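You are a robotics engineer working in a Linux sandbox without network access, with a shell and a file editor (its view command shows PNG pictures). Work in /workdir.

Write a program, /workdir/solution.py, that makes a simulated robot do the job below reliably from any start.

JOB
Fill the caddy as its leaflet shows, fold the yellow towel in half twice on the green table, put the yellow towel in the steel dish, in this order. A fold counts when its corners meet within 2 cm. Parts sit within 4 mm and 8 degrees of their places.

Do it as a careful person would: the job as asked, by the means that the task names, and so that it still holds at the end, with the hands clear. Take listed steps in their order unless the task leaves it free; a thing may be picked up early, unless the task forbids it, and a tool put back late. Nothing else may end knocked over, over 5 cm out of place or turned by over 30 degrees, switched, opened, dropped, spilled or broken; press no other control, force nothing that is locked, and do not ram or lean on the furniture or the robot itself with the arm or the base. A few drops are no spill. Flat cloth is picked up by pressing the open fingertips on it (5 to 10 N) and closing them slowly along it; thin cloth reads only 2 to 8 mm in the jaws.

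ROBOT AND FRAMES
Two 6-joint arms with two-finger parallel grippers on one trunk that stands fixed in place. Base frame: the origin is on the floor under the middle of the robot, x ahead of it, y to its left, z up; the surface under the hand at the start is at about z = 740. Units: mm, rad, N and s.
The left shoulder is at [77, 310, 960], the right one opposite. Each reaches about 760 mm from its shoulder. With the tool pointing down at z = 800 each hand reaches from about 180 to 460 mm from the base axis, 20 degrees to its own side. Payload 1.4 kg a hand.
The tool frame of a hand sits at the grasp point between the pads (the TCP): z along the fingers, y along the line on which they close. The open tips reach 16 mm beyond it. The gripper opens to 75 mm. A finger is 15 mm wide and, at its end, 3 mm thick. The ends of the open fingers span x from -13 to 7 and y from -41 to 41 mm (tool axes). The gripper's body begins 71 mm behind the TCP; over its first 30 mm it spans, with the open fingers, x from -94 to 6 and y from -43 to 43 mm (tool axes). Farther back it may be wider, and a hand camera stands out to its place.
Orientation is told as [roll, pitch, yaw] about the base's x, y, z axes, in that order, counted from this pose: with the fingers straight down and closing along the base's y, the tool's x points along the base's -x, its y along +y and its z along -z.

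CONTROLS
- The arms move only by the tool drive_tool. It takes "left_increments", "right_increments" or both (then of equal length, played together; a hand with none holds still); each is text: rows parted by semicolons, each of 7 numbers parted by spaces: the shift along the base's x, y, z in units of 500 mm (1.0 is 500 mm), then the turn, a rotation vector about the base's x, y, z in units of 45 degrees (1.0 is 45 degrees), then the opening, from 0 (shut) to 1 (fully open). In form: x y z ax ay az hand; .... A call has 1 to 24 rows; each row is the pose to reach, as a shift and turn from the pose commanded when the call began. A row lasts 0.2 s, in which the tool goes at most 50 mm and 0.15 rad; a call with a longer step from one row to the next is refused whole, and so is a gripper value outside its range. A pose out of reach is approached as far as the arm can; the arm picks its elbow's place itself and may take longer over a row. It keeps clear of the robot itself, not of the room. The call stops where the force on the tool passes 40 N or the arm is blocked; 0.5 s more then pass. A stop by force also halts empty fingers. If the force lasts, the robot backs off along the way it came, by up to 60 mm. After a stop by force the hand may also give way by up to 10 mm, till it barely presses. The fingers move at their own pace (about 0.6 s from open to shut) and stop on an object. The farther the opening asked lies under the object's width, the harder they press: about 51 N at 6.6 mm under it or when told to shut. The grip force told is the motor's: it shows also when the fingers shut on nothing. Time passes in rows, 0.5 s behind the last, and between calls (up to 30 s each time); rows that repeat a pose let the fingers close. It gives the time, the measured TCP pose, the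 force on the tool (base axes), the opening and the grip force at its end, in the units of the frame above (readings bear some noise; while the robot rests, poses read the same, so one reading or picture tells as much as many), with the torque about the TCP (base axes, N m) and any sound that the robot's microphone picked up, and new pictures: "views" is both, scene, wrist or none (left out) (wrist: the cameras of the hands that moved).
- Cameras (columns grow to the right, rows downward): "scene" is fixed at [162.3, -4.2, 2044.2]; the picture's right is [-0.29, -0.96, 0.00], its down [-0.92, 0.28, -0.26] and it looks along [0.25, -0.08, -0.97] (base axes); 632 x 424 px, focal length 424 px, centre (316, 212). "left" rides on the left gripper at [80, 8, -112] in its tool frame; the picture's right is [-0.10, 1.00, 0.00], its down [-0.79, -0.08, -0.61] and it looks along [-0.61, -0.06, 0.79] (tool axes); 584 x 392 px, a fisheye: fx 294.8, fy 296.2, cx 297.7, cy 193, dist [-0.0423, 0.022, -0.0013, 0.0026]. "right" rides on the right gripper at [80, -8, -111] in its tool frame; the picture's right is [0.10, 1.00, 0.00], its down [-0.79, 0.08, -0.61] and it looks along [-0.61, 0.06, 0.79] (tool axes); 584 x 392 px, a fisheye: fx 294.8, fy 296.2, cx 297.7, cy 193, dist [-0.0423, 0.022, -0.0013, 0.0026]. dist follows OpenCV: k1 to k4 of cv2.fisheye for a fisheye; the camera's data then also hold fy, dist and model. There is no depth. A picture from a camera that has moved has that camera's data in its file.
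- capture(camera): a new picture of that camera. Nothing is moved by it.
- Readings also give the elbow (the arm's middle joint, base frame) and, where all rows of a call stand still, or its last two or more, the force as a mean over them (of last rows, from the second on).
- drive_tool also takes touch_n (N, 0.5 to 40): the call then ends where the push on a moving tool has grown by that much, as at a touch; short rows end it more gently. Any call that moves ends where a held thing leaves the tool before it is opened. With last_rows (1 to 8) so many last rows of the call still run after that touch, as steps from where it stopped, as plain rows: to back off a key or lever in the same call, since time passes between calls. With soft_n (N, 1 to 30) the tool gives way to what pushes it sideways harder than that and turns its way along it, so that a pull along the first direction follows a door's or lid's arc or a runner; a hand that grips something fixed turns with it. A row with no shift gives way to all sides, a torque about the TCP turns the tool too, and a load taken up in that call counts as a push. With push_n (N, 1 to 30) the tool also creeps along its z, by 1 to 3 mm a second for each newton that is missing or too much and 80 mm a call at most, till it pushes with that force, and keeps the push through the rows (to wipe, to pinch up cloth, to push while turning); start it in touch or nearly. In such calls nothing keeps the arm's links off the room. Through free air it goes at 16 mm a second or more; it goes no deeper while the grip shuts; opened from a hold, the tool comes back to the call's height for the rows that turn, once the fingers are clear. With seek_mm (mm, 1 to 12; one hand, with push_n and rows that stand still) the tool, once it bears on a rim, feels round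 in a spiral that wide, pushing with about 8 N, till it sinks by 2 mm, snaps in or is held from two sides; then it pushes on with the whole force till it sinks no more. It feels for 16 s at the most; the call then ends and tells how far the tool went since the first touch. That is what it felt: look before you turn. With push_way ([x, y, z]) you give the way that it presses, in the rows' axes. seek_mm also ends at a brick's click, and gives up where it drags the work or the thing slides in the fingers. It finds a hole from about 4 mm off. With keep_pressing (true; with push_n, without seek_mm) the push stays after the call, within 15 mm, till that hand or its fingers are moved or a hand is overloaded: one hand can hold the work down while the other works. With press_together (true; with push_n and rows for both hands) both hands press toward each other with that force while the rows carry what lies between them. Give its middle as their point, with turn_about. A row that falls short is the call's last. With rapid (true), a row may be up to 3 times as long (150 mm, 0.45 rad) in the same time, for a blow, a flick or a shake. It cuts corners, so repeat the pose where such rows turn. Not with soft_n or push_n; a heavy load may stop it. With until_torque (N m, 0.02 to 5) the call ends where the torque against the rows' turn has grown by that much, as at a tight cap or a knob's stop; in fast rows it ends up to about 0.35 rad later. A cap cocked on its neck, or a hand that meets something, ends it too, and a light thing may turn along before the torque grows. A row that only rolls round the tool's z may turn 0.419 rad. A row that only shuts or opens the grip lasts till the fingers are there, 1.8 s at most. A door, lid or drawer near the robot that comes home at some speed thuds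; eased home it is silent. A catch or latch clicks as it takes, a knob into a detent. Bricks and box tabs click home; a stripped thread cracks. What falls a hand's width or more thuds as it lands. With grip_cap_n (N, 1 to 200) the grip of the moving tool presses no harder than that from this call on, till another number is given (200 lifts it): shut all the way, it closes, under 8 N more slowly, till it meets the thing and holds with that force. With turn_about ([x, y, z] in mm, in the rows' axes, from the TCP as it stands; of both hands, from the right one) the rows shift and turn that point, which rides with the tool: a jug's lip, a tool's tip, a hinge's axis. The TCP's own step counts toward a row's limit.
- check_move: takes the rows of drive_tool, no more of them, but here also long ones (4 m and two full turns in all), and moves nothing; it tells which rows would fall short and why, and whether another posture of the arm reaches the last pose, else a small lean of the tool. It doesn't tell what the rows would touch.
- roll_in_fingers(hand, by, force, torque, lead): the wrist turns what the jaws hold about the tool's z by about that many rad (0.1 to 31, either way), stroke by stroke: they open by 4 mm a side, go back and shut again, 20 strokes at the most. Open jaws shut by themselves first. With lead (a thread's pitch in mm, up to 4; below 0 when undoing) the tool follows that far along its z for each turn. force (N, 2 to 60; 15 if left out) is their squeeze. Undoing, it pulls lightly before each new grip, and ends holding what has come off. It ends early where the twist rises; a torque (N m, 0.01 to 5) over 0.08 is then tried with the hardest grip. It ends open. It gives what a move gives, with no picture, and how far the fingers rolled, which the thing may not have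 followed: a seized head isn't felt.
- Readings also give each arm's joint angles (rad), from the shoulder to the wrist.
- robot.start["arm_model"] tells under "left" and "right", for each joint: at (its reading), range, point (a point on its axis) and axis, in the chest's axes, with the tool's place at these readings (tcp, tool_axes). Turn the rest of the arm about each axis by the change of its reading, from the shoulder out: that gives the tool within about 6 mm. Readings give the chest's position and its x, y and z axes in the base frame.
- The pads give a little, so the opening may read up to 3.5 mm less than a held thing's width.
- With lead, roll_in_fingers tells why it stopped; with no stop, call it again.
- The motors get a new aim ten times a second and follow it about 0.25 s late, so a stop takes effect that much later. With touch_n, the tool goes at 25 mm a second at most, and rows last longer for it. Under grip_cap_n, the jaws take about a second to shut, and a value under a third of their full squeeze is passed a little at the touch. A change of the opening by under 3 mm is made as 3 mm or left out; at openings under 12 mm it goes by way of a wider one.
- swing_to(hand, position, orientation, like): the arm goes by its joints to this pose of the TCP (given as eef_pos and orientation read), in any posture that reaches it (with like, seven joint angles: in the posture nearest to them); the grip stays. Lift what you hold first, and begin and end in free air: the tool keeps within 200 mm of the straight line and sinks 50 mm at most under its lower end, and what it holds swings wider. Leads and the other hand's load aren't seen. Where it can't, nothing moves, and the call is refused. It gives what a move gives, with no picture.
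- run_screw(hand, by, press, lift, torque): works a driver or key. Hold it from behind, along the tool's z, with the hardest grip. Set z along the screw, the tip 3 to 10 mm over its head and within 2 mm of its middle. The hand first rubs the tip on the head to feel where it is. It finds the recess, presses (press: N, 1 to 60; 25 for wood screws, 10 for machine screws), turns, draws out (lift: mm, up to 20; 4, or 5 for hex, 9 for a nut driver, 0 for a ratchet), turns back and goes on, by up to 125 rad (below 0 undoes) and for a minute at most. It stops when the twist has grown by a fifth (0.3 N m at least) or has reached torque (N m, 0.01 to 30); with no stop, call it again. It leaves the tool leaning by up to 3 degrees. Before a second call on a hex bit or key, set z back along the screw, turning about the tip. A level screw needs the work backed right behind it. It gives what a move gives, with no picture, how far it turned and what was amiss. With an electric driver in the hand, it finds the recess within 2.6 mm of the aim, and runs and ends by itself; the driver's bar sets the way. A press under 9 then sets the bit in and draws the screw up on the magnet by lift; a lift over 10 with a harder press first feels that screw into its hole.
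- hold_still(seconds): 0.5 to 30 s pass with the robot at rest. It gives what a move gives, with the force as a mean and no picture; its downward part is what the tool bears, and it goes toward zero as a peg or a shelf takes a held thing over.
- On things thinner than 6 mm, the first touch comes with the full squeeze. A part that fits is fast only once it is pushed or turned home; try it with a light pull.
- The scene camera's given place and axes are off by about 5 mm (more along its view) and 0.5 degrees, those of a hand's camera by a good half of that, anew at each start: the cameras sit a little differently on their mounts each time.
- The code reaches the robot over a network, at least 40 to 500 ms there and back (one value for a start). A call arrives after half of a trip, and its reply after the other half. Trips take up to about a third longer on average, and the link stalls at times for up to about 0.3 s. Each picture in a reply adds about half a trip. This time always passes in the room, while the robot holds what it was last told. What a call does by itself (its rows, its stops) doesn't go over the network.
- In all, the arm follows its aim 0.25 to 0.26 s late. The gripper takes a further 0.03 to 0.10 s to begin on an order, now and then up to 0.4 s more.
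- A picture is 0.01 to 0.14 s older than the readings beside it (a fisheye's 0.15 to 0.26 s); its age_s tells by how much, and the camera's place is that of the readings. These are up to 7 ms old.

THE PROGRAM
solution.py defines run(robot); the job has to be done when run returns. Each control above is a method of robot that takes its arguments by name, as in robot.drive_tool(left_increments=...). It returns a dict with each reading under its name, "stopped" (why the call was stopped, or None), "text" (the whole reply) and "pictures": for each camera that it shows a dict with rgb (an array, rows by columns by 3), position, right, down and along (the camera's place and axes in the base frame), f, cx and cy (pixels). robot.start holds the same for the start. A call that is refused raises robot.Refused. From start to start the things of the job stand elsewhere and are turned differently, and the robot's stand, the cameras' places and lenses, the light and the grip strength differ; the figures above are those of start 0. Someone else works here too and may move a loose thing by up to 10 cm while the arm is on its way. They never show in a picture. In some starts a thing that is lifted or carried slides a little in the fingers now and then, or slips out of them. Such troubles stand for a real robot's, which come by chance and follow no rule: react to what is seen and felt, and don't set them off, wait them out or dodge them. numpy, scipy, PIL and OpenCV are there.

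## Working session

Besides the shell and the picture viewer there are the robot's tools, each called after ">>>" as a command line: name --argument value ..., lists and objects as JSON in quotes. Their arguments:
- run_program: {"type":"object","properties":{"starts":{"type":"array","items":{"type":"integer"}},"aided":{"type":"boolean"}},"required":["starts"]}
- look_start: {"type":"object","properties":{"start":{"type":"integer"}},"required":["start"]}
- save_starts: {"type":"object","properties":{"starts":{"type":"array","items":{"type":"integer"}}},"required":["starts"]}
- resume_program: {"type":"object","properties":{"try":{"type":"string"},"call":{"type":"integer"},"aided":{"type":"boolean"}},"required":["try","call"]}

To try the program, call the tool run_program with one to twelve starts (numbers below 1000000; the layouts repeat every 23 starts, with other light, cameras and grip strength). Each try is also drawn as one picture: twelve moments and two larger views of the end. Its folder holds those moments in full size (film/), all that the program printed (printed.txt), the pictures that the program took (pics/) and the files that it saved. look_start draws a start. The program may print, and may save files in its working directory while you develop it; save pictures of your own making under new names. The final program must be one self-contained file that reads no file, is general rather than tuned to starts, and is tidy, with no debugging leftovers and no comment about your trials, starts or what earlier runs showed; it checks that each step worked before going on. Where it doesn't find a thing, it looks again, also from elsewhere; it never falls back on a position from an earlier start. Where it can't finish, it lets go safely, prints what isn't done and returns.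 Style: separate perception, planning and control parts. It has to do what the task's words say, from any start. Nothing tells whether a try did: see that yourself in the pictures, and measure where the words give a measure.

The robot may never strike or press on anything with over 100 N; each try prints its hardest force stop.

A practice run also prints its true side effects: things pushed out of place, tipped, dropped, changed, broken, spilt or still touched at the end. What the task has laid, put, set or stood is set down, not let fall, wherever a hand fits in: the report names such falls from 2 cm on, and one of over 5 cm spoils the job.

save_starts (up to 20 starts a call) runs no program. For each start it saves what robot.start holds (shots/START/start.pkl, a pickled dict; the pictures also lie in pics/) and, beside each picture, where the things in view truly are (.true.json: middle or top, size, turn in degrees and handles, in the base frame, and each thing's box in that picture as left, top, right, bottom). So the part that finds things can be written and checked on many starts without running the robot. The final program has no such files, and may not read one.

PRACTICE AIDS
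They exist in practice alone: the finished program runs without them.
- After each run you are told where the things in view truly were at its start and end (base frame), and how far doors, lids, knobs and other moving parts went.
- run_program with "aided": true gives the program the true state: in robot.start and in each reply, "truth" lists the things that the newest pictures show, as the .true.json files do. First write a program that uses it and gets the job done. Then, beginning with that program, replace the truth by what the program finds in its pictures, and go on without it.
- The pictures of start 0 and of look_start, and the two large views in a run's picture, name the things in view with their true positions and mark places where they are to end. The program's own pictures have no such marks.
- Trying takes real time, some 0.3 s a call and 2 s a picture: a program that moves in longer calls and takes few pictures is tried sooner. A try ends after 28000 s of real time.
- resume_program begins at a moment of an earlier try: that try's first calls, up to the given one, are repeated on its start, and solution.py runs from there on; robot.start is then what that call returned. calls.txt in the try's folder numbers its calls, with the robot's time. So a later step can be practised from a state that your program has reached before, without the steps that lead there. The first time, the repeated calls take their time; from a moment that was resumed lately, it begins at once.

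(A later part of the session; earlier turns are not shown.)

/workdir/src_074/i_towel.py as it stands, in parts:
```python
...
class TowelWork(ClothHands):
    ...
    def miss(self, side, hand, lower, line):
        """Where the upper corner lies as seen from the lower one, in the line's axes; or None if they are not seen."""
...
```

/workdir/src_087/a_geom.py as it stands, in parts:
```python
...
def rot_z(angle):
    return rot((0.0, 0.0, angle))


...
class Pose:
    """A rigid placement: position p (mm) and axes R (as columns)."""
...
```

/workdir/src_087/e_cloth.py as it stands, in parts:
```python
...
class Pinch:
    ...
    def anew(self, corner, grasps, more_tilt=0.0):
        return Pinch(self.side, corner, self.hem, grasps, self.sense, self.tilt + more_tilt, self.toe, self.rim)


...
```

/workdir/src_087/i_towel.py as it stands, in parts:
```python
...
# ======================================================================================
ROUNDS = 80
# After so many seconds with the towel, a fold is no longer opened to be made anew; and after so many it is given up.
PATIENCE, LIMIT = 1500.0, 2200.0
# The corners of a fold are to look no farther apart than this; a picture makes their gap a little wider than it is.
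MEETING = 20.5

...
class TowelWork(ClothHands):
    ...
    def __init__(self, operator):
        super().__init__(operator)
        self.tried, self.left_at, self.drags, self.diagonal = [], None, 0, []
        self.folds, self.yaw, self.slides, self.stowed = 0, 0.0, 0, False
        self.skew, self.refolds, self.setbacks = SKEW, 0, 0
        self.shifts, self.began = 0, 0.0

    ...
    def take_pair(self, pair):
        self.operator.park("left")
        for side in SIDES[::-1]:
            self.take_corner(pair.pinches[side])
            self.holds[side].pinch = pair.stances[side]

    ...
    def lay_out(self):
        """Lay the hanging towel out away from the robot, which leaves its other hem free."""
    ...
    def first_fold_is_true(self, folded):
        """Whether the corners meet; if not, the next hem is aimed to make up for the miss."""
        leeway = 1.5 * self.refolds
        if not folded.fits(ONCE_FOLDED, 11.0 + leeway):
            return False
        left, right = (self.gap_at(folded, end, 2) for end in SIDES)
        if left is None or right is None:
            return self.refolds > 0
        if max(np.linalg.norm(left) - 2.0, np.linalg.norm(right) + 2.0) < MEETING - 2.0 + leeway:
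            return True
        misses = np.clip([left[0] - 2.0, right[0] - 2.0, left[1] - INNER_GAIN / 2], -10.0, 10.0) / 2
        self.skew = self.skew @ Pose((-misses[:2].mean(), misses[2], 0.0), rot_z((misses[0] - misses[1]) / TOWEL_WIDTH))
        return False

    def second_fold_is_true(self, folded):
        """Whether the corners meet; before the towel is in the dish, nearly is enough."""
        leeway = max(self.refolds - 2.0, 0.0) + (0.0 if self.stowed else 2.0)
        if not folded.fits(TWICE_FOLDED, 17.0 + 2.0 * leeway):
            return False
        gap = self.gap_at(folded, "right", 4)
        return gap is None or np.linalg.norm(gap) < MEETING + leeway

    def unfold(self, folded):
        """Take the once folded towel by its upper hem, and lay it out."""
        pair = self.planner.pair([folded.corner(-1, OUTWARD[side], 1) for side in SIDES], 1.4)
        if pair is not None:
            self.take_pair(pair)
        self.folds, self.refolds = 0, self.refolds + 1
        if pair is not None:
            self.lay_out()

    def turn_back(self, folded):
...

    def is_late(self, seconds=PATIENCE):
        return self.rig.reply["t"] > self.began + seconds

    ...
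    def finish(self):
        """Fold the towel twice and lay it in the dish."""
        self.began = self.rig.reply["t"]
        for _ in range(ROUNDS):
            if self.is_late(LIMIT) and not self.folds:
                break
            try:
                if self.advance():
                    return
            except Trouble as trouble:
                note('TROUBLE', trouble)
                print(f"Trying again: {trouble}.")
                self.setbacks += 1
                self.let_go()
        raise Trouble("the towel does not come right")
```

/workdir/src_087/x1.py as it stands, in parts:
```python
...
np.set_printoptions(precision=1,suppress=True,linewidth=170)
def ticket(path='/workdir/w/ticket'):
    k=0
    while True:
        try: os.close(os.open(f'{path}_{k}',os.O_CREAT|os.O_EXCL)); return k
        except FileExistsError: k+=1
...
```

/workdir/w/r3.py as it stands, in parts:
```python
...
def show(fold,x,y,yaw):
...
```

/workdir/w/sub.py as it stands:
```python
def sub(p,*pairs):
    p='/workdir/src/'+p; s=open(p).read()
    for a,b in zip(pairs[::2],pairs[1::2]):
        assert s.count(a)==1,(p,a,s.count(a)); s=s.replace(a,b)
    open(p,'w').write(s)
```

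```bash
cd /workdir
for r in runs/087_*; do echo "== ${r: -3}"; grep -E "^[0-9]+ (before|left|held|laid|laid2|out|pinched|slid|gap|rect|MOVE back|MOVE unfold|stow|centre) |MOVE back|MOVE unfold" $r/dbg.txt | grep -vE "^[0-9]+ (before|held|laid2) " | sed -E 's/ tips.*//; s/\(array\(//; s/ +/ /g' | cut -c1-125; done | head -230
```

```text
== 100
376 left pairs [295,82,743][-4,-14,13] [297,-191,743][2,-13,2] 
383 rect pairs [295,82,743][-4,-14,13] [297,-191,743][2,-13,2] 1 [387.1, -64.9, 743. ]), -0.0, array([197.5, 289.6]), 3)
386 gap left [ 0.8 15. ] [-35. -83. 270.]
389 gap right [1. 1.5] [-24. -3. 270.]
418 laid four 3210[295,-184,743] [1,-11,4] [17,-17,16] [24,-6,28] max 25 
426 out four 3210[294,-183,743] [1,-11,3] [8,-17,7] [15,-12,19] max 19 
430 rect four 3210[294,-183,743] [1,-11,3] [8,-17,7] [15,-12,19] max 19 2 [ 390.5, -128.8, 743. ]), 0.01, array([209. , 149.4
433 gap right [10.2 7.2] [-25. -3. 272.]
439 stow 1.0 -0.35 True
451 pinched four 3210[291,-172,743] [0,-12,3] [5,-17,8] [11,-11,18] max 18 
456 slid four 3210[449,-457,747] [-5,-11,3] [-3,-18,7] [2,-7,19] max 18 
465 rect four 3210[463,-436,747] [-5,-11,3] [-3,-18,7] [1,-6,19] max 18 2 [ 366.2, -480.8, 750. ]), 2.91, array([217.8, 151.3
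465 centre [ 366.2 -480.8 785. ] [ 338.8 -492.2 785. ] 5.77
478 rect four 3210[442,-443,747] [-5,-12,3] [-3,-18,7] [0,-6,19] max 18 2 [ 338.7, -486.3, 750. ]), 2.96, array([204. , 149.3
481 gap right [ 3.8 14.2] [-94. 20. 271.]
== 101
458 left pairs [302,56,743][-8,-19,14] [354,-216,743][3,-8,9] 
465 rect pairs [302,56,743][-10,-19,14] [354,-216,743][2,-9,9] 1 [419.9, -67.6, 743. ]), 0.2, array([199.1, 284.2]), 3)
468 gap left [ 0. 15.8] [-34. -77. 271.]
471 gap right [3.2 1.8] [-29. 4. 270.]
499 laid four 3210[349,-208,743] [1,-8,9] [4,-9,31] [33,8,46] max 36 
507 out four 3210[348,-207,743] [1,-8,5] [-4,-10,10] [6,3,30] max 17 
511 rect four 3210[348,-207,743] [0,-8,5] [-4,-10,10] [6,3,30] max 17 2 [ 427.3, -130.9, 743. ]), 0.16, array([200.6, 146.2])
514 gap right [ 6.2 15. ] [-28. 3. 272.]
520 stow 1.0 -0.6 True
531 pinched four 3210[346,-199,743] [0,-8,5] [-7,-7,9] [3,6,30] max 17 
537 slid four 3120[383,-499,747] [-19,-6,4] [-4,-3,5] [-1,16,27] max 28 
549 rect four 3120[393,-469,747] [-17,-9,4] [-3,-4,5] [-8,16,25] max 27 2 [ 291.7, -521.9, 750. ]), 2.98, array([209.6, 154.5
549 centre [ 291.7 -521.9 785. ] [ 282.9 -540.9 785. ] 5.92
562 rect four 3120[385,-479,747] [-17,-10,4] [-2,-4,5] [-8,16,25] max 28 2 [ 283.1, -535.9, 750. ]), 3.01, array([211.9, 152.
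565 gap right [ 7. 27.5] [-44. 7. 231.]
565 MOVE back
586 rect pairs [475,-177,743][4,19,6] [478,93,743][-2,15,8] 1 [383.9, -60.9, 743. ]), -3.12, array([201.6, 272.9]), 28)
586 MOVE unfold
== 102
364 left pairs [317,60,743][-7,-18,2] [342,-213,743][3,-7,8] 
374 rect pairs [317,60,743][-9,-17,2] [342,-213,743][2,-7,8] 1 [419.7, -64.8, 743. ]), 0.14, array([198.6, 283.1]), 4)
377 gap left [ 0. 14.] [-35. -78. 271.]
380 gap right [6.2 2. ] [-26. 1. 268.]
409 laid four 3210[339,-206,743] [2,-6,7] [7,-4,32] [22,4,34] max 23 
417 out four 3210[340,-207,743] [2,-6,4] [2,-6,18] [6,7,19] max 14 
421 rect four 3210[340,-207,743] [2,-6,4] [2,-6,18] [6,7,19] max 14 2 [ 425.9, -125.6, 743. ]), 0.13, array([199.9, 147.6]), 
424 gap right [ 4.2 16. ] [-26. -1. 270.]
430 stow 1.0 -0.5 True
441 pinched four 3210[335,-193,743] [1,-6,5] [-6,-2,17] [-1,10,17] max 16 
447 slid four 3210[484,-436,747] [-2,-2,5] [-16,6,15] [-8,20,15] max 23 
456 rect four 3201[492,-411,747] [-2,-2,5] [-12,20,14] [-17,4,15] max 25 2 [ 400.6, -462. , 750. ]), 3.0, array([218.8, 147.8
456 centre [ 400.6 -462. 785. ] [ 389.2 -482.1 785. ] 4.74
469 rect four 3201[482,-423,747] [-2,-3,5] [-13,20,14] [-17,3,15] max 25 2 [ 390. , -478.7, 750. ]), 3.01, array([214.6, 142.
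472 gap right [ 5. 20.5] [-84. -24. 232.]
472 MOVE back
493 rect pairs [507,-158,743][1,21,4] [475,96,749][4,-15,0] 1 [399.5, -49. , 743. ]), -2.94, array([198.1, 275.1]), 29)
493 MOVE unfold
541 rect pairs [514,-169,744][8,-31,1] [488,86,749][9,-17,1] 1 [403. , -49.3, 743. ]), -2.89, array([203.2, 265.4]), 27)
541 MOVE unfold
589 rect pairs [523,-151,743][14,-31,2] [488,86,749][9,-17,1] 1 [402. , -44.9, 743. ]), -2.88, array([200.1, 258.3]), 28)
589 MOVE unfold
== 103
288 left pairs [307,61,743][0,-19,16] [348,-213,743][5,-6,11] 
295 rect pairs [307,61,743][-3,-19,16] [348,-213,743][4,-7,11] 1 [411.1, -63.6, 743. ]), 0.15, array([198.5, 287.6]), 3)
298 gap left [ 3. 16.8] [-36. -79. 272.]
301 gap right [8.5 1.8] [-28. 1. 268.]
330 laid four 3210[346,-208,743] [4,-7,7] [15,-8,19] [26,6,42] max 27 
338 out four 3210[345,-210,743] [3,-6,5] [6,-7,11] [5,4,20] max 11 
345 rect four 3210[345,-210,743] [3,-6,5] [6,-7,11] [5,4,20] max 11 2 [ 417.9, -128.9, 743. ]), 0.16, array([198.7, 147.6]), 
348 gap right [ 3. 14.] [-29. 2. 271.]
354 stow 1.0 -0.6 True
365 pinched four 3210[342,-199,743] [3,-8,5] [2,-7,11] [1,8,19] max 16 
370 slid four 3210[539,-398,747] [-2,0,5] [-6,-5,10] [-4,11,19] max 16 
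379 rect four 3210[548,-373,747] [-2,-1,5] [-5,-6,10] [-8,14,18] max 20 2 [ 434.1, -419.5, 750. ]), 2.91, array([208.4, 148.5
379 centre [ 434.1 -419.5 785. ] [ 424.4 -434.6 785. ] 5.52
392 rect four 3210[542,-376,747] [-2,-1,5] [-5,-7,10] [-8,14,18] max 21 2 [ 427.1, -424. , 750. ]), 2.92, array([207.6, 149. 
395 gap right [ 0. 23.5] [-59. -67. 230.]
395 MOVE back
419 rect pairs [537,-146,743][-2,19,1] [428,106,743][-20,12,6] 1 [400.1, -55.9, 743. ]), -2.86, array([200.1, 270.3]), 34)
419 MOVE unfold
468 rect pairs [543,-157,743][6,-31,7] [437,103,743][-21,13,6] 1 [401.8, -60.3, 743. ]), -2.72, array([203.8, 268.3]), 34)
468 MOVE unfold
686 left pairs [321,81,743][-10,-34,4] [306,-222,745][-4,27,3] 
== 104
275 left pairs [303,-3,743][2,-14,14] [369,-273,743][-10,1,5] 
285 rect pairs [303,-3,743][-2,-14,14] [369,-273,743][-9,4,5] 1 [ 440. , -108.5, 743. ]), 0.24, array([199.6, 277.4]), 4)
288 gap left [ 3. 12.5] [-43. -71. 270.]
291 gap right [1. 1.5] [-25. 8. 232.]
321 laid four 3210[362,-263,743] [-11,3,3] [6,-1,18] [8,19,37] max 25 
324 out four 3210[361,-265,743] [-10,4,2] [-2,1,12] [6,14,25] max 19 
331 rect four 3210[361,-265,743] [-10,4,2] [-2,1,12] [5,14,25] max 19 2 [ 447.8, -166.2, 743. ]), 0.21, array([203.2, 145.2])
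334 gap right [19.2 14.2] [-29. 8. 266.]
334 MOVE back
369 rect pairs [321,-98,766][-7,38,7] [340,-229,743][-10,6,1] 1 [415.3, -96.2, 743. ]), 0.34, array([195.9, 213.7]), 33)
666 left pairs [294,57,743][-4,-11,8] [285,-220,743][2,-9,5] 
== 105
627 left pairs [304,61,743][16,17,1] [300,-198,743][-7,0,5] 
634 rect pairs [304,61,743][15,18,1] [300,-198,743][-7,0,5] 1 [401. , -61.3, 743. ]), -0.04, array([197.8, 284. ]), 8)
637 gap left [ 0. 15.5] [ 51. -88. 271.]
640 gap right [1. 1.] [-24. -5. 269.]
669 laid four 2301[297,-189,743] [-7,-3,6] [-17,6,28] [17,15,53] max 36 
676 out four 2301[298,-190,743] [-8,-4,5] [-20,7,17] [-10,8,25] max 22 
683 rect four 2301[298,-190,743] [-8,-4,5] [-20,7,17] [-9,9,25] max 22 2 [ 387.4, -127.6, 743. ]), -0.22, array([202.8, 147.4
686 gap right [8.5 7.5] [-20. -12. 271.]
693 stow 1.0 -0.25 True
704 pinched four 2301[299,-183,743] [-8,-3,5] [-20,8,16] [-9,12,23] max 22 
709 slid four 2301[436,-501,747] [-8,-6,5] [-33,8,15] [-14,11,25] max 34 
718 rect four 2301[440,-477,747] [-8,-6,5] [-37,10,13] [-19,14,24] max 39 2 [ 373.6, -524.6, 750. ]), 3.09, array([232.3, 140
718 MOVE back
== t94
567 left pairs [307,44,743][1,-18,16] [350,-229,743][5,-7,13] 
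574 rect pairs [307,44,743][-1,-18,16] [350,-229,743][4,-8,13] 1 [422.4, -84.8, 743. ]), 0.16, array([198.8, 283.1]), 4)
577 gap left [ 0.8 16.8] [-38. -77. 273.]
580 gap right [6. 2.5] [-29. 5. 270.]
609 laid four 3210[347,-224,743] [3,-6,10] [17,-10,17] [22,4,34] max 22 
617 out four 3210[347,-224,743] [3,-7,8] [9,-11,11] [6,3,18] max 15 
621 rect four 3210[347,-224,743] [3,-8,8] [8,-11,11] [7,3,18] max 15 2 [ 428.2, -147. , 743. ]), 0.17, array([199.8, 143.7]),
624 gap right [ 1.8 17. ] [-30. 3. 272.]
630 stow 1.0 -0.65 True
640 pinched four 3210[345,-216,743] [2,-7,7] [5,-10,11] [5,6,17] max 16 
646 slid four 3210[476,-328,747] [-1,1,6] [-9,0,10] [-5,24,17] max 25 
655 rect four 3210[482,-297,747] [-1,1,6] [-9,-2,10] [-13,26,17] max 29 2 [ 393.1, -372.4, 750. ]), 3.12, array([208.4, 151. 
658 gap right [ 0.2 28. ] [-98. -10. 272.]
658 MOVE back
== t95
431 left pairs [295,53,743][-4,-5,12] [291,-222,744][-4,-1,12] 
435 rect pairs [295,53,743][-4,-5,12] [291,-222,744][-4,-1,12] 1 [392.5, -89.5, 743. ]), -0.01, array([200.4, 286.2]), 3)
438 gap left [2.5 6. ] [-37. -82. 271.]
441 gap right [1.2 1.2] [-27. -0. 271.]
470 laid four 0123[289,-215,743] [-6,-1,6] [19,-19,16] [14,9,45] max 31 
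478 out four 0123[287,-216,743] [-5,-1,6] [12,-20,11] [3,6,21] max 27 
482 rect four 0123[287,-216,743] [-5,-1,6] [13,-19,11] [3,6,21] max 27 2 [ 389.1, -158.3, 743. ]), -0.05, array([202.5, 151.4
485 gap right [ 0. 26.8] [-26. -1. 271.]
485 MOVE back
519 rect four 0123[294,-236,743] [-5,-1,6] [6,-15,12] [-6,19,24] max 36 2 [ 384.2, -170.7, 743. ]), -0.0, array([206.2, 150.6
522 gap right [ 0. 34.8] [-25. 3. 271.]
522 MOVE back
543 rect pairs [286,-204,743][-6,-1,6] [293,-219,755][-21,190,3] 1 [ 379.9, -107.5, 743. ]), -0.05, array([194.4, 195.6]), 22
== t96
398 left pairs [317,69,743][-6,-19,10] [311,-206,743][8,-14,7] 
405 rect pairs [317,69,743][-6,-19,10] [311,-206,743][8,-14,7] 1 [400.5, -66.4, 743. ]), 0.0, array([200.5, 286.8]), 3)
408 gap left [ 0. 20.8] [-52. -46. 235.]
411 gap right [2.5 2.5] [-26. -2. 270.]
411 MOVE unfold
516 left pairs [290,68,743][-3,-10,17] [321,-205,743][-20,-10,18] 
526 rect pairs [290,68,743][-3,-10,17] [321,-205,743][-20,-9,18] 1 [363.5, -64. , 743. ]), 0.04, array([184.3, 280.8]), 6)
526 MOVE unfold
590 rect pairs [279,65,743][-7,-21,19] [316,-199,743][-3,-5,13] 1 [355. , -61.1, 743. ]), 0.04, array([182.9, 273. ]), 12)
590 MOVE unfold
== t97
361 left pairs [296,77,743][-1,-16,13] [312,-200,743][6,-12,5] 
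368 rect pairs [296,77,743][-2,-16,13] [312,-200,743][5,-12,5] 1 [396.6, -62.9, 743. ]), 0.03, array([197.9, 287.1]), 4)
371 gap left [ 1.2 14.5] [-33. -84. 272.]
374 gap right [7. 3.] [-26. -1. 269.]
404 laid four 3210[307,-190,743] [5,-11,9] [21,-12,31] [25,9,39] max 28 
412 out four 3210[304,-186,743] [4,-11,6] [13,-18,8] [21,-3,25] max 22 
416 rect four 3210[304,-186,743] [5,-11,6] [13,-17,8] [21,-3,25] max 22 2 [ 396.8, -120.7, 743. ]), 0.02, array([203.6, 147.6
419 gap right [17.5 15. ] [-24. -6. 272.]
419 MOVE back
440 rect pairs [318,-159,750][-13,248,19] [301,-143,743][7,-11,5] 1 [391.7, -46.6, 743. ]), -0.07, array([197. , 202.3]), 29)
578 left pairs [341,86,743][-16,-20,3] [323,-190,743][3,-8,11] 
588 rect pairs [341,86,743][-15,-21,3] [323,-190,743][3,-8,11] 1 [420.1, -59.2, 743. ]), -0.03, array([197.3, 282.5]), 3)
591 gap left [ 0. 17.8] [ 49. -90. 269.]
594 gap right [5.5 1.5] [-23. -4. 269.]
622 laid four 3120[319,-179,743] [25,-9,11] [3,-8,11] [30,10,47] max 31 
630 out four 3210[320,-182,743] [3,-9,8] [6,-6,14] [-5,8,25] max 19 
634 rect four 3210[320,-182,743] [3,-9,8] [6,-6,14] [-5,8,25] max 19 2 [ 409.3, -121.7, 743. ]), -0.09, array([205.8, 150. ])
637 gap right [ 0. 15.8] [-22. -9. 271.]
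643 stow 1.0 -0.35 True
653 pinched four 3210[320,-169,743] [2,-9,9] [8,-7,14] [-9,14,18] max 27 
659 slid four 3210[497,-562,747] [1,-3,11] [5,-9,14] [-2,9,23] max 19 
671 rect four 3210[506,-543,747] [2,-4,10] [6,-10,13] [-3,10,21] max 22 2 [ 395.4, -582.1, 750. ]), 2.87, array([206.3, 145.8
674 gap right [ 0. 19.5] [-50. -74. 228.]
== t98
363 left pairs [319,81,743][-11,-13,17] [301,-191,743][0,-8,7] 
370 rect pairs [319,81,743][-10,-14,17] [301,-191,743][1,-8,7] 1 [408.1, -61.4, 743. ]), -0.01, array([197.1, 283.5]), 6)
373 gap left [2.5 9.8] [ 5. -86. 230.]
376 gap right [2. 1.5] [-24. -1. 269.]
405 laid four 3210[301,-190,743] [1,-6,5] [9,-6,21] [24,25,41] max 38 
409 out four 3210[301,-190,743] [0,-6,5] [4,-8,10] [10,11,29] max 20 
413 rect four 3210[301,-190,743] [0,-6,5] [3,-8,10] [11,10,29] max 20 2 [ 403.3, -121.4, 743. ]), -0.0, array([198.7, 146.3])
416 gap right [ 9.8 18. ] [-26. -5. 270.]
422 stow 1.0 -0.4 True
433 pinched four 3210[299,-181,743] [0,-7,5] [-2,-7,10] [6,10,27] max 19 
439 slid four 3210[428,-436,747] [-3,-1,5] [-11,-3,8] [-6,19,27] max 23 
448 rect four 3210[430,-406,747] [-2,-2,5] [-11,-6,7] [-11,18,27] max 24 2 [ 346.7, -474.4, 750. ]), -3.12, array([215. , 144
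451 gap right [ 3.5 24.8] [-91. 12. 270.]
451 MOVE back
472 rect pairs [502,-152,743][-3,20,8] [446,116,743][-6,17,7] 1 [397.7, -51.9, 743. ]), -2.91, array([197.4, 273.6]), 23)
472 MOVE unfold
575 left pairs [291,67,743][-4,-20,14] [290,-210,743][6,-10,9] 
582 rect pairs [291,67,743][-4,-20,14] [290,-210,743][6,-10,9] 1 [391.3, -74.3, 743. ]), 0.0, array([198.7, 282.8]), 4)
585 gap left [ 0. 16.5] [-34. -81. 272.]
588 gap right [9. 2.5] [-23. -2. 269.]
618 laid four 3210[288,-204,743] [6,-7,6] [19,-11,17] [30,7,47] max 31 
626 out four 3210[288,-204,743] [5,-7,6] [12,-11,9] [8,5,27] max 16 
633 rect four 3210[288,-204,743] [5,-7,6] [12,-11,9] [8,5,27] max 16 2 [ 387.3, -137.4, 743. ]), 0.02, array([199.3, 146.7]),
636 gap right [ 4.2 17.2] [-22. -4. 272.]
642 stow 1.0 -0.45 True
653 pinched four 3210[287,-196,743] [5,-7,6] [11,-12,10] [7,6,25] max 18 
659 slid four 3210[428,-438,747] [1,-3,5] [2,-8,10] [9,11,25] max 20 
668 rect four 3210[425,-413,747] [1,-3,5] [3,-8,10] [6,12,23] max 20 2 [ 338.4, -484.9, 750. ]), -3.08, array([204.6, 145.7])
671 gap right [ 4.2 23. ] [-48. -37. 229.]
671 MOVE back
== t99
415 left pairs [318,76,743][-12,-19,6] [322,-197,743][2,-10,5] 
422 rect pairs [318,76,743][-12,-19,6] [322,-197,743][2,-10,5] 1 [417.8, -61.5, 743. ]), 0.04, array([199.6, 279. ]), 3)
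425 gap left [ 0. 14.2] [ 5. -84. 230.]
428 gap right [3.5 2. ] [-24. -4. 269.]
458 laid four 3201[321,-194,743] [1,-8,7] [23,6,37] [4,-1,38] max 26 
462 out four 3210[320,-195,743] [1,-9,4] [-4,-7,18] [4,4,18] max 14 
466 rect four 3210[320,-195,743] [1,-9,4] [-4,-7,18] [4,4,18] max 14 2 [ 414.8, -123.2, 743. ]), 0.06, array([199.5, 145.4]),
469 gap right [ 6.5 13. ] [-26. -3. 271.]
475 stow 1.0 -0.5 True
486 pinched four 3210[318,-185,743] [1,-9,4] [-7,-5,18] [-1,8,18] max 17 
492 slid four 3210[489,-540,747] [-3,-5,5] [-18,3,14] [-7,13,17] max 18 
501 rect four 3210[498,-514,747] [-3,-5,5] [-18,2,14] [-8,15,18] max 21 2 [ 401.7, -574. , 750. ]), 3.01, array([210.6, 151.1
504 gap right [10.5 20.5] [-46. -77. 232.]
504 MOVE back
527 rect pairs [507,-163,743][3,19,2] [467,91,749][-2,-17,1] 1 [399.3, -56.5, 743. ]), -2.95, array([196.5, 270.3]), 31)
527 MOVE unfold
579 rect pairs [511,-155,743][4,20,2] [479,82,749][-1,-17,1] 1 [403.9, -57.8, 743. ]), -2.92, array([202.3, 262.2]), 29)
579 MOVE unfold
631 rect pairs [516,-146,743][5,21,0] [480,84,749][1,-17,1] 1 [405.5, -55.9, 743. ]), -2.84, array([202.7, 256.5]), 29)
631 MOVE unfold
```

```bash
cd /workdir; grep -n "SKEW\|HEM_SLACK\|INNER_GAIN\|CREEP\|LAYING\|STUB\|SINGLE_" src/*.py | grep -v "^src/x" | cut -c1-170; sed -n '/^class Page/,/^class ClothPlanner/p' src/e_cloth.py; sed -n '/def turning_back/,/^    def [a-z_]*(self/p' src/e_cloth.py; sed -n 85,95p src/d_scene.py
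```

```text
src/e_cloth.py:56:SINGLE_RIDGE, SINGLE_EDGE = 7.2, 5.0
src/e_cloth.py:113:STUB, HEM_SLACK = 17.0, 10.0
src/e_cloth.py:115:INNER_GAIN = 26.5
src/e_cloth.py:116:SKEW = Pose((0.0, -12.5, 0.0), rot_z(10.0 / TOWEL_LENGTH))
src/e_cloth.py:128:    LAYING = ((45.0, 52.0, 0.9), (28.0, 24.0, 0.9))
src/e_cloth.py:130:    CREEP = 4.0
src/e_cloth.py:139:        point = self.base.to_world((self.HOLDS[side] + self.CREEP * (1.0 - across / TOWEL_WIDTH), across, height))
src/e_cloth.py:153:        return bool(self.scoop.pose and self.planner.pinch_hand(self.pinch) and all(self.at("right", *stop) for stop in self.LAYING)
src/i_towel.py:124:                if self.gather(side, pose, hold, grasp.force, grasp.least, SINGLE_RIDGE if pinch.corner.under == 1 else FULL_OPENING):
src/i_towel.py:244:        self.skew, self.refolds, self.setbacks = SKEW, 0, 0
src/i_towel.py:376:        self.carry_hem(line @ self.skew, TOWEL_WIDTH + HEM_SLACK, OVER, 22.0, 0)
src/i_towel.py:379:            self.carry_hem(line @ self.skew, TOWEL_WIDTH + HEM_SLACK, [(80.0 + shift, 55.0)], 22.0)
src/i_towel.py:391:        self.carry_hem(line @ self.skew, span + HEM_SLACK, [(STUB + 25.0, 30.0 + LAYER)], 15.0)
src/i_towel.py:394:        hands = self.hem_hands(line @ self.skew, span + HEM_SLACK, STUB, 2 * LAYER - 4.0, False)
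src/i_towel.py:409:        exact = all(hold.pinch.exact and self.rig.arms[side].width < SINGLE_EDGE for side, hold in self.holds.items())
src/i_towel.py:445:        misses = np.clip([left[0] - 2.0, right[0] - 2.0, left[1] - INNER_GAIN / 2], -10.0, 10.0) / 2
src/i_towel.py:506:        self.lay_page(page, page.LAYING)
src/i_towel.py:510:            self.lay_page(page, page.LAYING[1:])
class Page:
    """The second fold: the left side of the once folded towel is turned over onto its right side, like a page.

    The right hand has that side by the hems and the left one farther on. They lean apart to make room, and past
    the top the left one lets go. Stops are (across, height, the right hand's cant) from the corner that stays.
    """

    HOLDS = {"right": 46.0, "left": 165.0}
    RISING, FALLING = ((232.0, 75.0, 0.3), (175.0, 128.0, 0.3)), ((120.0, 120.0, 0.45), (80.0, 92.0, 0.7))
    LAYING = ((45.0, 52.0, 0.9), (28.0, 24.0, 0.9))
    # The page is laid this much farther from the hems, since it creeps toward them on its way into the dish.
    CREEP = 4.0

    def __init__(self, planner, folded):
        self.planner, self.base = planner, Pose(at_height(folded.corner(-1, -1).point, TABLE_Z), folded.frame.R)
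        self.pinch = Pinch("right", folded.corner(-1, 1), "behind", BY_EDGE[2], rim=CLOTH_Z + LAYER / 2)
        edge = self.base @ Pose((self.HOLDS["left"], folded.size[1] + 5.0, 0.0), rot_z(-math.pi / 2))
        self.scoop = Scoop(planner, "left", edge, bearing(self.base.R[:, 0]))

    def at(self, side, across, height, cant):
        point = self.base.to_world((self.HOLDS[side] + self.CREEP * (1.0 - across / TOWEL_WIDTH), across, height))
        pose = self.planner.hand_at(side, point, bearing(self.base.R[:, 0]), cant=cant, most=0.4)
        return pose if self.planner.free(side, pose, 36.0) else None

    def both(self, across, height, cant):
        """The two hands at a stop, or None."""
        for more in np.arange(0.0, 0.5, 0.05):
            hands = {"right": self.at("right", across, height, cant + more / 2),
                     "left": self.at("left", across, height, -Scoop.CANT - more)}
            if None not in hands.values() and self.planner.apart(hands, 36.0 if height < 100.0 > across else 5.0):
                return hands
        return None

    def is_feasible(self):
        return bool(self.scoop.pose and self.planner.pinch_hand(self.pinch) and all(self.at("right", *stop) for stop in self.LAYING)
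                    and all(self.both(*stop) for stop in self.FALLING + self.RISING))

    def result(self):
        return Rectangle(self.base @ Pose((*TWICE_FOLDED / 2, CLOTH_Z - TABLE_Z), np.eye(3)), TWICE_FOLDED)


class Drag:
    """A corner's way over the table, as the poses of the hand that has pinched it.

    With `partner`, the hand keeps its hold, and the hem's other corner is expected there.
    """

    def __init__(self, pinch, way, cost=0.0, partner=None):
        self.pinch, self.way, self.cost, self.partner = pinch, way, cost, partner
        self.point = pinch.point


# The twice folded towel is drawn by its spine, which is held this far from the opposite side (its tail) and this high.
# It can go straight ahead and turn about its tail, or more exactly about a pivot behind that.
# The spine passes the dish's rim through these stops (ahead, height, lean): the hand leans back by as much as
# the tail droops, else the upper layers would creep forward.
SLIDE_ARM, SLIDE_PIVOT, SLIDE_HEIGHT, STACK_HEIGHT = 116.0, 155.0, 20.0, 19.0
ENTRY = ((-45.0, 45.0, 0.45), (5.0, 64.0, 0.75), (45.0, 58.0, 0.8), (70.0, 38.0, 0.8), (95.0, 20.0, 0.8), (128.0, 15.0, 0.7),
         (163.0, 14.0, 0.0))


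def tail_of(folded):
    """The frame on the table at the middle of the twice folded towel's open side, with x toward its spine."""
    return Pose(at_height(folded.frame.to_world((0.0, -folded.size[1] / 2, 0.0)), TABLE_Z), folded.frame.R @ rot_z(math.pi / 2))


def with_tail(tail):
    return Rectangle(tail @ Pose((TWICE_FOLDED[1] / 2, 0.0, CLOTH_Z - TABLE_Z), rot_z(-math.pi / 2)), TWICE_FOLDED)


class Slide:
    """The twice folded towel's way, as the poses of the hand that has pinched its spine; it may end short of the dish."""

    def __init__(self, pinch, way, result, complete):
        self.pinch, self.way, self.result, self.complete = pinch, way, result, complete


class Haul:
    """The heap's way over the table, as the first and last pose of the hand that has its middle."""

    def __init__(self, side, first, last):
        self.side, self.first, self.last, self.point = side, first, last, first.p


class Stance:
    """How a hand that has taken a corner roughly is to stand while the towel hangs, in the terms of a hem's pinch."""

    def __init__(self, inset, toe):
        self.inset, self.toe, self.tilt, self.opening, self.exact = inset, toe, 0.0, 0.0, False


class Pair:
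    """Two corners that the hands take at once to lay the towel out: the pinch and the stance of each hand."""

    def __init__(self, pinches, stances):
        self.pinches, self.stances = pinches, stances
        self.point = np.mean([pinch.point for pinch in pinches.values()], axis=0)


class ClothPlanner:
    def turning_back(self, folded, from_dish):
        """The drag that opens the second fold, and takes the towel before the robot if it is in the dish; or None."""
        for pinch, _ in self.pinches("right", folded.corner(-1, -1, 2)):
            end = self.front() + (70.0, 110.0, 0.0) if from_dish else pinch.point + 225.0 * folded.frame.R[:, 1]
            way = [self.hand_at("right", at_height(pinch.point + share * (end - pinch.point), CLOTH_Z + height), pinch.yaw, lean=True)
                   for share, height in ((0.15, 70.0), (0.5, 115.0), (0.8, 70.0), (1.0, LAYER))]
            if pinch.hem == "ahead" and all(self.free("right", pose, pinch.opening) for pose in way):
                return Drag(pinch, way)
        return None

    # ---- Stowing ----

    def centring(self, folded):
                if score >= 0.3:
                    near = sorted(views, key=lambda view: -part_evidence(view, rough)[1][0])[:3]
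                    fits.append((*fit_part(near, rough, rough.play(4.0), self.hidden(name, "towel")), score, rough))
            if not fits:
                break
            part, share, score, rough = max(fits, key=lambda fit: fit[1] + fit[2])
            if name in self.handled: note('match', name, score, share, part.pose.p, part.pose.R[:, 2] * 10, sorted(round(f[1] + f[2], 2) for f in fits)[-5:])  # build: drop
            if share > 0.45:
                return part, share + score
            places = places[np.linalg.norm((places - rough.pose.to_world(rough.shape.height / 2 * UP))[:, :2], axis=1) > 15.0]
        return None, 0.0
```

```bash
cd /workdir; sed -n 40,62p src/e_cloth.py; sed -n 100,118p src/e_cloth.py; grep -n "def spine_pinch" -A14 src/e_cloth.py; for r in runs/087_*; do echo "== ${r: -3}"; grep -E -B3 "^[0-9]+ (held|pinched) " $r/dbg.txt | grep -E "^[0-9]+ (pinch|held|stow)" | sed -E 's/ tips.*//' | cut -c1-110; done; sed -n '/^52[0-9] /,/^57[0-9] TROUBLE/p' runs/087_start99/dbg.txt | cut -c1-120 | head -24; sed -n '/^def shortfall/,/^def /p' src/d_towel.py; grep -n "def fits" -A5 src/*.py
```

```text
        inner = LAYER * layers * 0.55
        self.height, self.cant = (inner / 2, math.asin(inner / opening)) if out > 0.0 else (1.0 + LAYER * (layers - 1), 0.0)
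        self.inset = inset or 8.0 + 8.0 * layers
        self.least = 2.6 * layers - 1.4


# By layers, in the order in which they are tried.
BY_EDGE = {1: [Grasp(1, 40.0, 10.0, 7.0), Grasp(1, 48.0, 10.0, 8.0), Grasp(1, 52.0, 12.0, 10.0)],
           2: [Grasp(2, 48.0, 10.0, 11.0, 42.0), Grasp(2, 52.0, 12.0, 12.0, 42.0), Grasp(2, 58.0, 12.0, 13.0, 42.0)]}
BY_SPINE = [Grasp(3, opening, 8.0, force, TWICE_FOLDED[0] / 2) for opening, force in ((52.0, 10.0), (56.0, 12.0), (60.0, 14.0))]
FROM_TOP = [Grasp(1, 40.0, -8.0, 6.0), Grasp(1, 48.0, -8.0, 7.0), Grasp(1, 56.0, -8.0, 8.0)]
WELL_INSIDE = [Grasp(1, 40.0, -20.0, 6.0, 32.0), Grasp(1, 50.0, -20.0, 7.5, 32.0)]
# By the layers that are to stay below: the upper one of two, or the upper two of four.
UPPER_HALF = {1: [Grasp(1, opening, -12.0, force, 28.0) for opening, force in ((40.0, 5.0), (36.0, 3.0), (44.0, 6.5))],
              2: [Grasp(2, opening, -12.0, force, 70.0) for opening, force in ((44.0, 6.0), (50.0, 8.0))]}
# A ridge of a single layer reads no more than this, and an edge no more than that.
SINGLE_RIDGE, SINGLE_EDGE = 7.2, 5.0


def grasp_lists(corner):
    """The series of grasps by which the corner may be taken, the best first."""
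    if corner.under:
        return [UPPER_HALF[corner.under]]
    END = np.array([OPENING * math.cos(CANT) - 4.0, 0.0, 8.0])

    def __init__(self, planner, side, edge, yaw):
        self.side, self.edge, self.slide = side, edge, edge.R @ (self.END - self.START)
        cant = self.CANT * np.sign(np.cross(heading(yaw), edge.R[:, 0])[2])
        pose = planner.hand_at(side, edge.to_world(self.START), yaw, cant=cant, most=0.4)
        self.pose = pose if planner.free(side, pose, self.OPENING) else None


# The held hem's way, as (ahead, height) from the line on which the corners are to meet: the towel hangs free,
# its lower half is draped on the table, and the hem comes back over it.
HANG, DRAPE, OVER = (-30.0, 400.0), ((15.0, 365.0), (112.0, 273.0), (243.0, 135.0)), ((177.0, 119.0), (115.0, 92.0))
# So much of the cloth falls beyond the fingers that let go of a hem, and so much slides in between the hands that take one.
STUB, HEM_SLACK = 17.0, 10.0
# In the second fold the inner layer gains this much on the outer one. The hem is laid askew in the first to allow for half of it.
INNER_GAIN = 26.5
SKEW = Pose((0.0, -12.5, 0.0), rot_z(10.0 / TOWEL_LENGTH))


602:    def spine_pinch(self, folded, sense, toes):
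603-        """The least oblique pinch of the spine's middle that the right hand can make nearly upright; or None."""
604-        for toe in toes:
605-            pinch = Pinch("right", folded.corner(1, 1), "ahead", BY_SPINE, sense, 0.0, toe)
606-            pose = self.pinch_hand(pinch)
607-            if pose and tilt_of(pose) < 0.35 and self.sighting("right", pose, pinch.opening):
608-                return pinch
609-        return None
610-
611-    def stowing(self, folded, holds=2):
612-        """The first of at most so many slides that take the twice folded towel into the dish; or None."""
613-        pinches = [self.spine_pinch(folded, 1.0, np.arange(0.0, -0.66, -0.05)), self.spine_pinch(folded, -1.0, [0.0])]
614-        pinches = list(filter(None, pinches))
615-        for track in self.tracks(folded) if pinches else ():
616-            slide = max((self.slide_by(pinch, folded, track) for pinch in pinches), key=lambda slide: len(slide.way))
== 100
398 pinch right 48.0 11.0 tilt 7.86 width 4.4
398 held pairs [307,57,779][-9,-16,6] [294,-183,743][1,-11,4] 
439 stow 1.0 -0.35 True
449 pinch right 52.0 10.0 tilt 15.73 width 8.1
451 pinched four 3210[291,-172,743] [0,-12,3] [5,-17,8] [11,-11,18] max 18 
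== 101
479 pinch right 48.0 11.0 tilt 7.86 width 4.4
479 held pairs [319,50,780][-14,-30,13] [348,-207,743][2,-7,8] 
520 stow 1.0 -0.6 True
529 pinch right 52.0 10.0 tilt 15.73 width 8.1
531 pinched four 3210[346,-199,743] [0,-8,5] [-7,-7,9] [3,6,30] max 17 
== 102
389 pinch right 48.0 11.0 tilt 7.86 width 6.5
389 held pairs [336,34,784][-11,-16,8] [339,-205,743][1,-6,7] 
430 stow 1.0 -0.5 True
439 pinch right 52.0 10.0 tilt 17.88 width 7.3
441 pinched four 3210[335,-193,743] [1,-6,5] [-6,-2,17] [-1,10,17] max 16 
== 103
310 pinch right 48.0 11.0 tilt 7.86 width 4.2
310 held pairs [319,43,780][-10,-14,3] [344,-205,743][3,-6,9] 
354 stow 1.0 -0.6 True
363 pinch right 52.0 10.0 tilt 13.84 width 8.4
365 pinched four 3210[342,-199,743] [3,-8,5] [2,-7,11] [1,8,19] max 16 
== 104
300 pinch right 48.0 11.0 tilt 7.86 width 6.3
300 held pairs [315,-12,770][-5,-21,13] [362,-263,743][-10,5,3] 
== 105
649 pinch right 48.0 11.0 tilt 11.6 width 6.1
649 held pairs [303,60,767][22,9,4] [297,-189,743][-7,-1,5] 
693 stow 1.0 -0.25 True
702 pinch right 52.0 10.0 tilt 13.84 width 8.3
704 pinched four 2301[299,-183,743] [-8,-3,5] [-20,8,16] [-9,12,23] max 22 
== t94
589 pinch right 48.0 11.0 tilt 7.86 width 4.4
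589 held pairs [324,23,783][-5,-18,7] [345,-220,743][3,-6,12] 
630 stow 1.0 -0.65 True
638 pinch right 52.0 10.0 tilt 13.84 width 8.3
640 pinched four 3210[345,-216,743] [2,-7,7] [5,-10,11] [5,6,17] max 16 
== t95
450 pinch right 48.0 11.0 tilt 7.86 width 4.2
450 held pairs [301,42,772][0,-29,21] [289,-215,743][-4,-1,13] 
== t96
== t97
383 pinch right 48.0 11.0 tilt 7.86 width 4.7
383 held pairs [308,66,771][-5,-18,14] [307,-190,743][4,-11,6] 
603 pinch right 48.0 11.0 tilt 13.82 width 4.3
603 held pairs [324,50,774][26,24,3] [319,-177,743][3,-8,11] 
643 stow 1.0 -0.35 True
651 pinch right 52.0 10.0 tilt 15.73 width 8.4
653 pinched four 3210[320,-169,743] [2,-9,9] [8,-7,14] [-9,14,18] max 27 
== t98
384 pinch right 48.0 11.0 tilt 9.7 width 4.5
384 held pairs [335,71,766][-10,-37,25] [299,-183,743][0,-6,7] 
422 stow 1.0 -0.4 True
431 pinch right 52.0 10.0 tilt 17.88 width 8.2
433 pinched four 3210[299,-181,743] [0,-7,5] [-2,-7,10] [6,10,27] max 19 
597 pinch right 48.0 11.0 tilt 7.86 width 4.4
597 held pairs [306,51,781][-5,-22,12] [287,-201,743][6,-8,9] 
642 stow 1.0 -0.45 True
651 pinch right 52.0 10.0 tilt 13.84 width 8.2
653 pinched four 3210[287,-196,743] [5,-7,6] [11,-12,10] [7,6,25] max 18 
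== t99
437 pinch right 48.0 11.0 tilt 9.7 width 4.4
437 held pairs [334,57,781][-22,-4,4] [319,-188,743][1,-9,5] 
475 stow 1.0 -0.5 True
484 pinch right 52.0 10.0 tilt 17.88 width 7.8
486 pinched four 3210[318,-185,743] [1,-9,4] [-7,-5,18] [-1,8,18] max 17 
521 saved r521
527 rect pairs [507,-163,743][3,19,2] [467,91,749][-2,-17,1] 1 (array([399.3, -56.5, 743. ]), -2.95, array([196.5, 270.3
527 MOVE unfold
530 sight right (array([-17.4, -15.8,  -0.2]), 0.0)
536 pinch right 40.0 5.0 tilt 0.0 width 7.8
545 sight right (array([1.2, 2.7, 0.4]), 0.0)
551 pinch right 36.0 3.0 tilt 0.0 width 7.8
560 sight right (array([-2.6, -0.5, -0.1]), 0.0)
566 pinch right 44.0 6.5 tilt 0.0 width 8.6
572 TROUBLE the right hand does not get hold of the towel's corner
def shortfall(view, corner, layers):
    """How far the uppermost of so many layers falls short of the others along this corner frame's axes; or None."""
    upper = layer_ends(view, corner, corner.p[2] + LAYER * layers, True, start=55.0)
    outer = layer_ends(view, corner, corner.p[2] + LAYER * (layers - 1) / 2, False, 4.0, 55.0)
    return None if upper is None or outer is None else np.maximum(upper - outer, 0.0)[:2]


class Heap(Thing):
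    """The towel as something to keep clear of: a mound over its outline."""

    def __init__(self, towel):
        self.grid, self.middle = towel.grid, towel.middle
        self.gaps = towel.grid.cell * (ndimage.distance_transform_edt(~towel.mask)
                                       - ndimage.distance_transform_edt(towel.mask))

    def distance(self, points):
        gaps, heights = self.grid.lookup(self.gaps, points, 200.0), np.asarray(points)[..., 2] - TABLE_Z
        return np.maximum(np.maximum(gaps + 8.0, heights - 55.0), 0.7 * (gaps + heights))

    def hides(self, eye, points):
        rays = line_of_sight(eye, points)[0]
        return np.any([self.distance(points - back * rays) < -3.0 for back in (10.0, 25.0, 40.0)], axis=0)
src/d_towel.py:243:    def fits(self, size, tolerance):
src/d_towel.py-244-        """Whether the outline is that of a towel folded to this size."""
src/d_towel.py-245-        return max(self.stray, *np.abs(self.size - size)) < tolerance
src/d_towel.py-246-
src/d_towel.py-247-
src/d_towel.py-248-def layer_ends(view, corner, z, uppermost, near=15.0, start=65.0):
```

```bash
cd /workdir; cat > w/e87.py <<'E'
import sys; sys.path.insert(0,'/workdir/w')
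from sub import sub
sub('e_cloth.py','''# In the second fold the inner layer gains this much on the outer one. The hem is laid askew in the first to allow for half of it.
INNER_GAIN = 26.5
SKEW = Pose((0.0, -12.5, 0.0), rot_z(10.0 / TOWEL_LENGTH))''','''# In the second fold and on the way into the dish, the inner layer gains on the outer one, by more than 3 cm at the left side.
# To allow for that the hem is laid askew in the first fold, so that it looks this much short of that side.
ALLOWANCE = 20.5
SKEW = Pose((2.0, -17.5, 0.0), rot_z(5.0 / TOWEL_LENGTH))''',
'LAYING = ((45.0, 52.0, 0.9), (28.0, 24.0, 0.9))','LAYING = ((41.0, 52.0, 0.9), (24.0, 24.0, 0.9))','CREEP = 4.0','CREEP = 6.0')
sub('i_towel.py','''ROUNDS = 80
# After so many seconds with the towel, a fold is no longer opened to be made anew; and after so many it is given up.
PATIENCE, LIMIT = 1500.0, 2200.0
# The corners of a fold are to look no farther apart than this; a picture makes their gap a little wider than it is.
MEETING = 20.5''','''# The job may last so many seconds by the robot's clock, and so many by the computer's.
ROBOT_SECONDS, REAL_SECONDS = 1900.0, 5150.0
# After this share of that time a fold is no longer opened to be made anew, and after that share no new one is begun.
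PATIENCE, LAST_FOLD = 0.66, 0.85
# The corners in the dish are to look no farther apart than this, which leaves a margin for what a picture does not show.
MEETING = 18.0''',
'self.shifts, self.began = 0, 0.0','self.shifts, self.began = 0, time.monotonic()',
'''        """Whether the corners meet; if not, the next hem is aimed to make up for the miss."""''','''        """Whether the corners lie as they are to; if not, the next hem is aimed to make up for the miss."""''',
'''        if max(np.linalg.norm(left) - 2.0, np.linalg.norm(right) + 2.0) < MEETING - 2.0 + leeway:
            return True
        misses = np.clip([left[0] - 2.0, right[0] - 2.0, left[1] - INNER_GAIN / 2], -10.0, 10.0) / 2
''','''        misses = np.array([left[0] - 2.0, right[0] - 4.0, left[1] - ALLOWANCE])
        if max(*np.abs(misses), right[1] - 3.0) < 8.0 + leeway:
            return True
        misses = np.clip(misses, -6.0, 6.0) / 2
''',
'''        """Whether the corners meet; before the towel is in the dish, nearly is enough."""
        leeway = max(self.refolds - 2.0, 0.0) + (0.0 if self.stowed else 2.0)''','''        """Whether the corners meet; the margin shrinks with each fold that had to be made anew."""
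        leeway = 0.6 * max(self.refolds - 2.0, 0.0) + (0.0 if self.stowed else 2.0)''',
'''        if pair is not None:
            self.take_pair(pair)
        self.folds, self.refolds = 0, self.refolds + 1
        if pair is not None:
            self.lay_out()''','''        self.folds, self.refolds = 0, self.refolds + 1
        if pair is not None:
            self.take_pair(pair)
            self.lay_out()''',
'''    def is_late(self, seconds=PATIENCE):
        return self.rig.reply["t"] > self.began + seconds''','''    def is_late(self, share=PATIENCE):
        return max(self.rig.reply["t"] / ROBOT_SECONDS, (time.monotonic() - self.began) / REAL_SECONDS) > share''',
'''        self.began = self.rig.reply["t"]
        for _ in range(ROUNDS):
            if self.is_late(LIMIT) and not self.folds:
                break
            try:''','''        while not self.is_late(1.0 if self.folds else LAST_FOLD):
            try:''')
E
python w/e87.py; cat src/header.txt; grep -n "^import\|^from" src/[a-j]_*.py | grep -v "build: drop"; grep -n "Refused" -B3 -A4 src/f_rig.py | head -60; grep -n "def stack_is_sound" -A22 src/i_towel.py | head -5
for r in 087_start97 087_start100 087_start105; do for f in $(ls runs/$r/state_r*.pkl | sed -n '1p;3p;$p'); do echo -n "$(basename $f) $(date -r $f +%T)  "; done; date -r runs/$r/film.png +%T; done
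```

```text
"""Fills the shaving caddy as its leaflet shows, folds the yellow towel twice and lays it in the steel dish.

The file has four parts: geometry, perception (calibration, things, towel, scene), planning (free space,
transfers, cloth) and control (arms, caddy, towel, job). Lengths are in mm, angles in rad and forces in N.
"""
src/a_geom.py:1:import functools
src/a_geom.py:2:import itertools
src/a_geom.py:3:import math
src/a_geom.py:5:import cv2
src/a_geom.py:6:import numpy as np
src/a_geom.py:7:from scipy import ndimage, optimize
src/a_geom.py:8:from scipy.spatial import distance
src/a_geom.py:9:from scipy.spatial.transform import Rotation
76-                ends[arm] = pose, width
77-            try:
78-                self.take(self.robot.drive_tool(views="none", **arguments, **options))
79:            except self.robot.Refused as refusal:
80-                raise Trouble(f"a move was refused ({refusal})") from refusal
81-            done = self.reply["stopped"] is None and "out of reach" not in self.reply["text"]
82-            for arm, (pose, width) in ends.items():
83-                arm.aim, arm.opening, arm.aim_is_exact = pose if done else arm.read, width, done and arm.aim_is_exact
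--
96-        try:
97-            self.take(self.robot.swing_to(hand=side, position=arm.aim.p.tolist(), orientation=angles.tolist(),
98-                                          like=[float(angle) for angle in self.reply[f"{side}_joint angles"]]))
99:        except self.robot.Refused:
100-            note('refused')
101-            return
102-        note('renewed', side, arm.aim.twist_to(arm.read) * [1, 1, 1, 57, 57, 57], self.reply['stopped'])
103-        arm.aim_is_exact = self.reply["stopped"] is None
587:    def stack_is_sound(self, folded):
588-        if self.stowed:
589-            return self.overhang(folded) < 10.0 and self.second_fold_is_true(folded)
590-        return self.slides > 0 or self.second_fold_is_true(folded)
591-
state_r262.pkl 10:27:59  state_r305.pkl 10:32:35  state_r665.pkl 11:11:25  00:00:00
state_r280.pkl 10:26:26  state_r324.pkl 10:30:38  state_r472.pkl 10:48:05  00:00:00
state_r168.pkl 10:20:03  state_r206.pkl 10:24:23  state_r715.pkl 11:13:48  00:00:00
```

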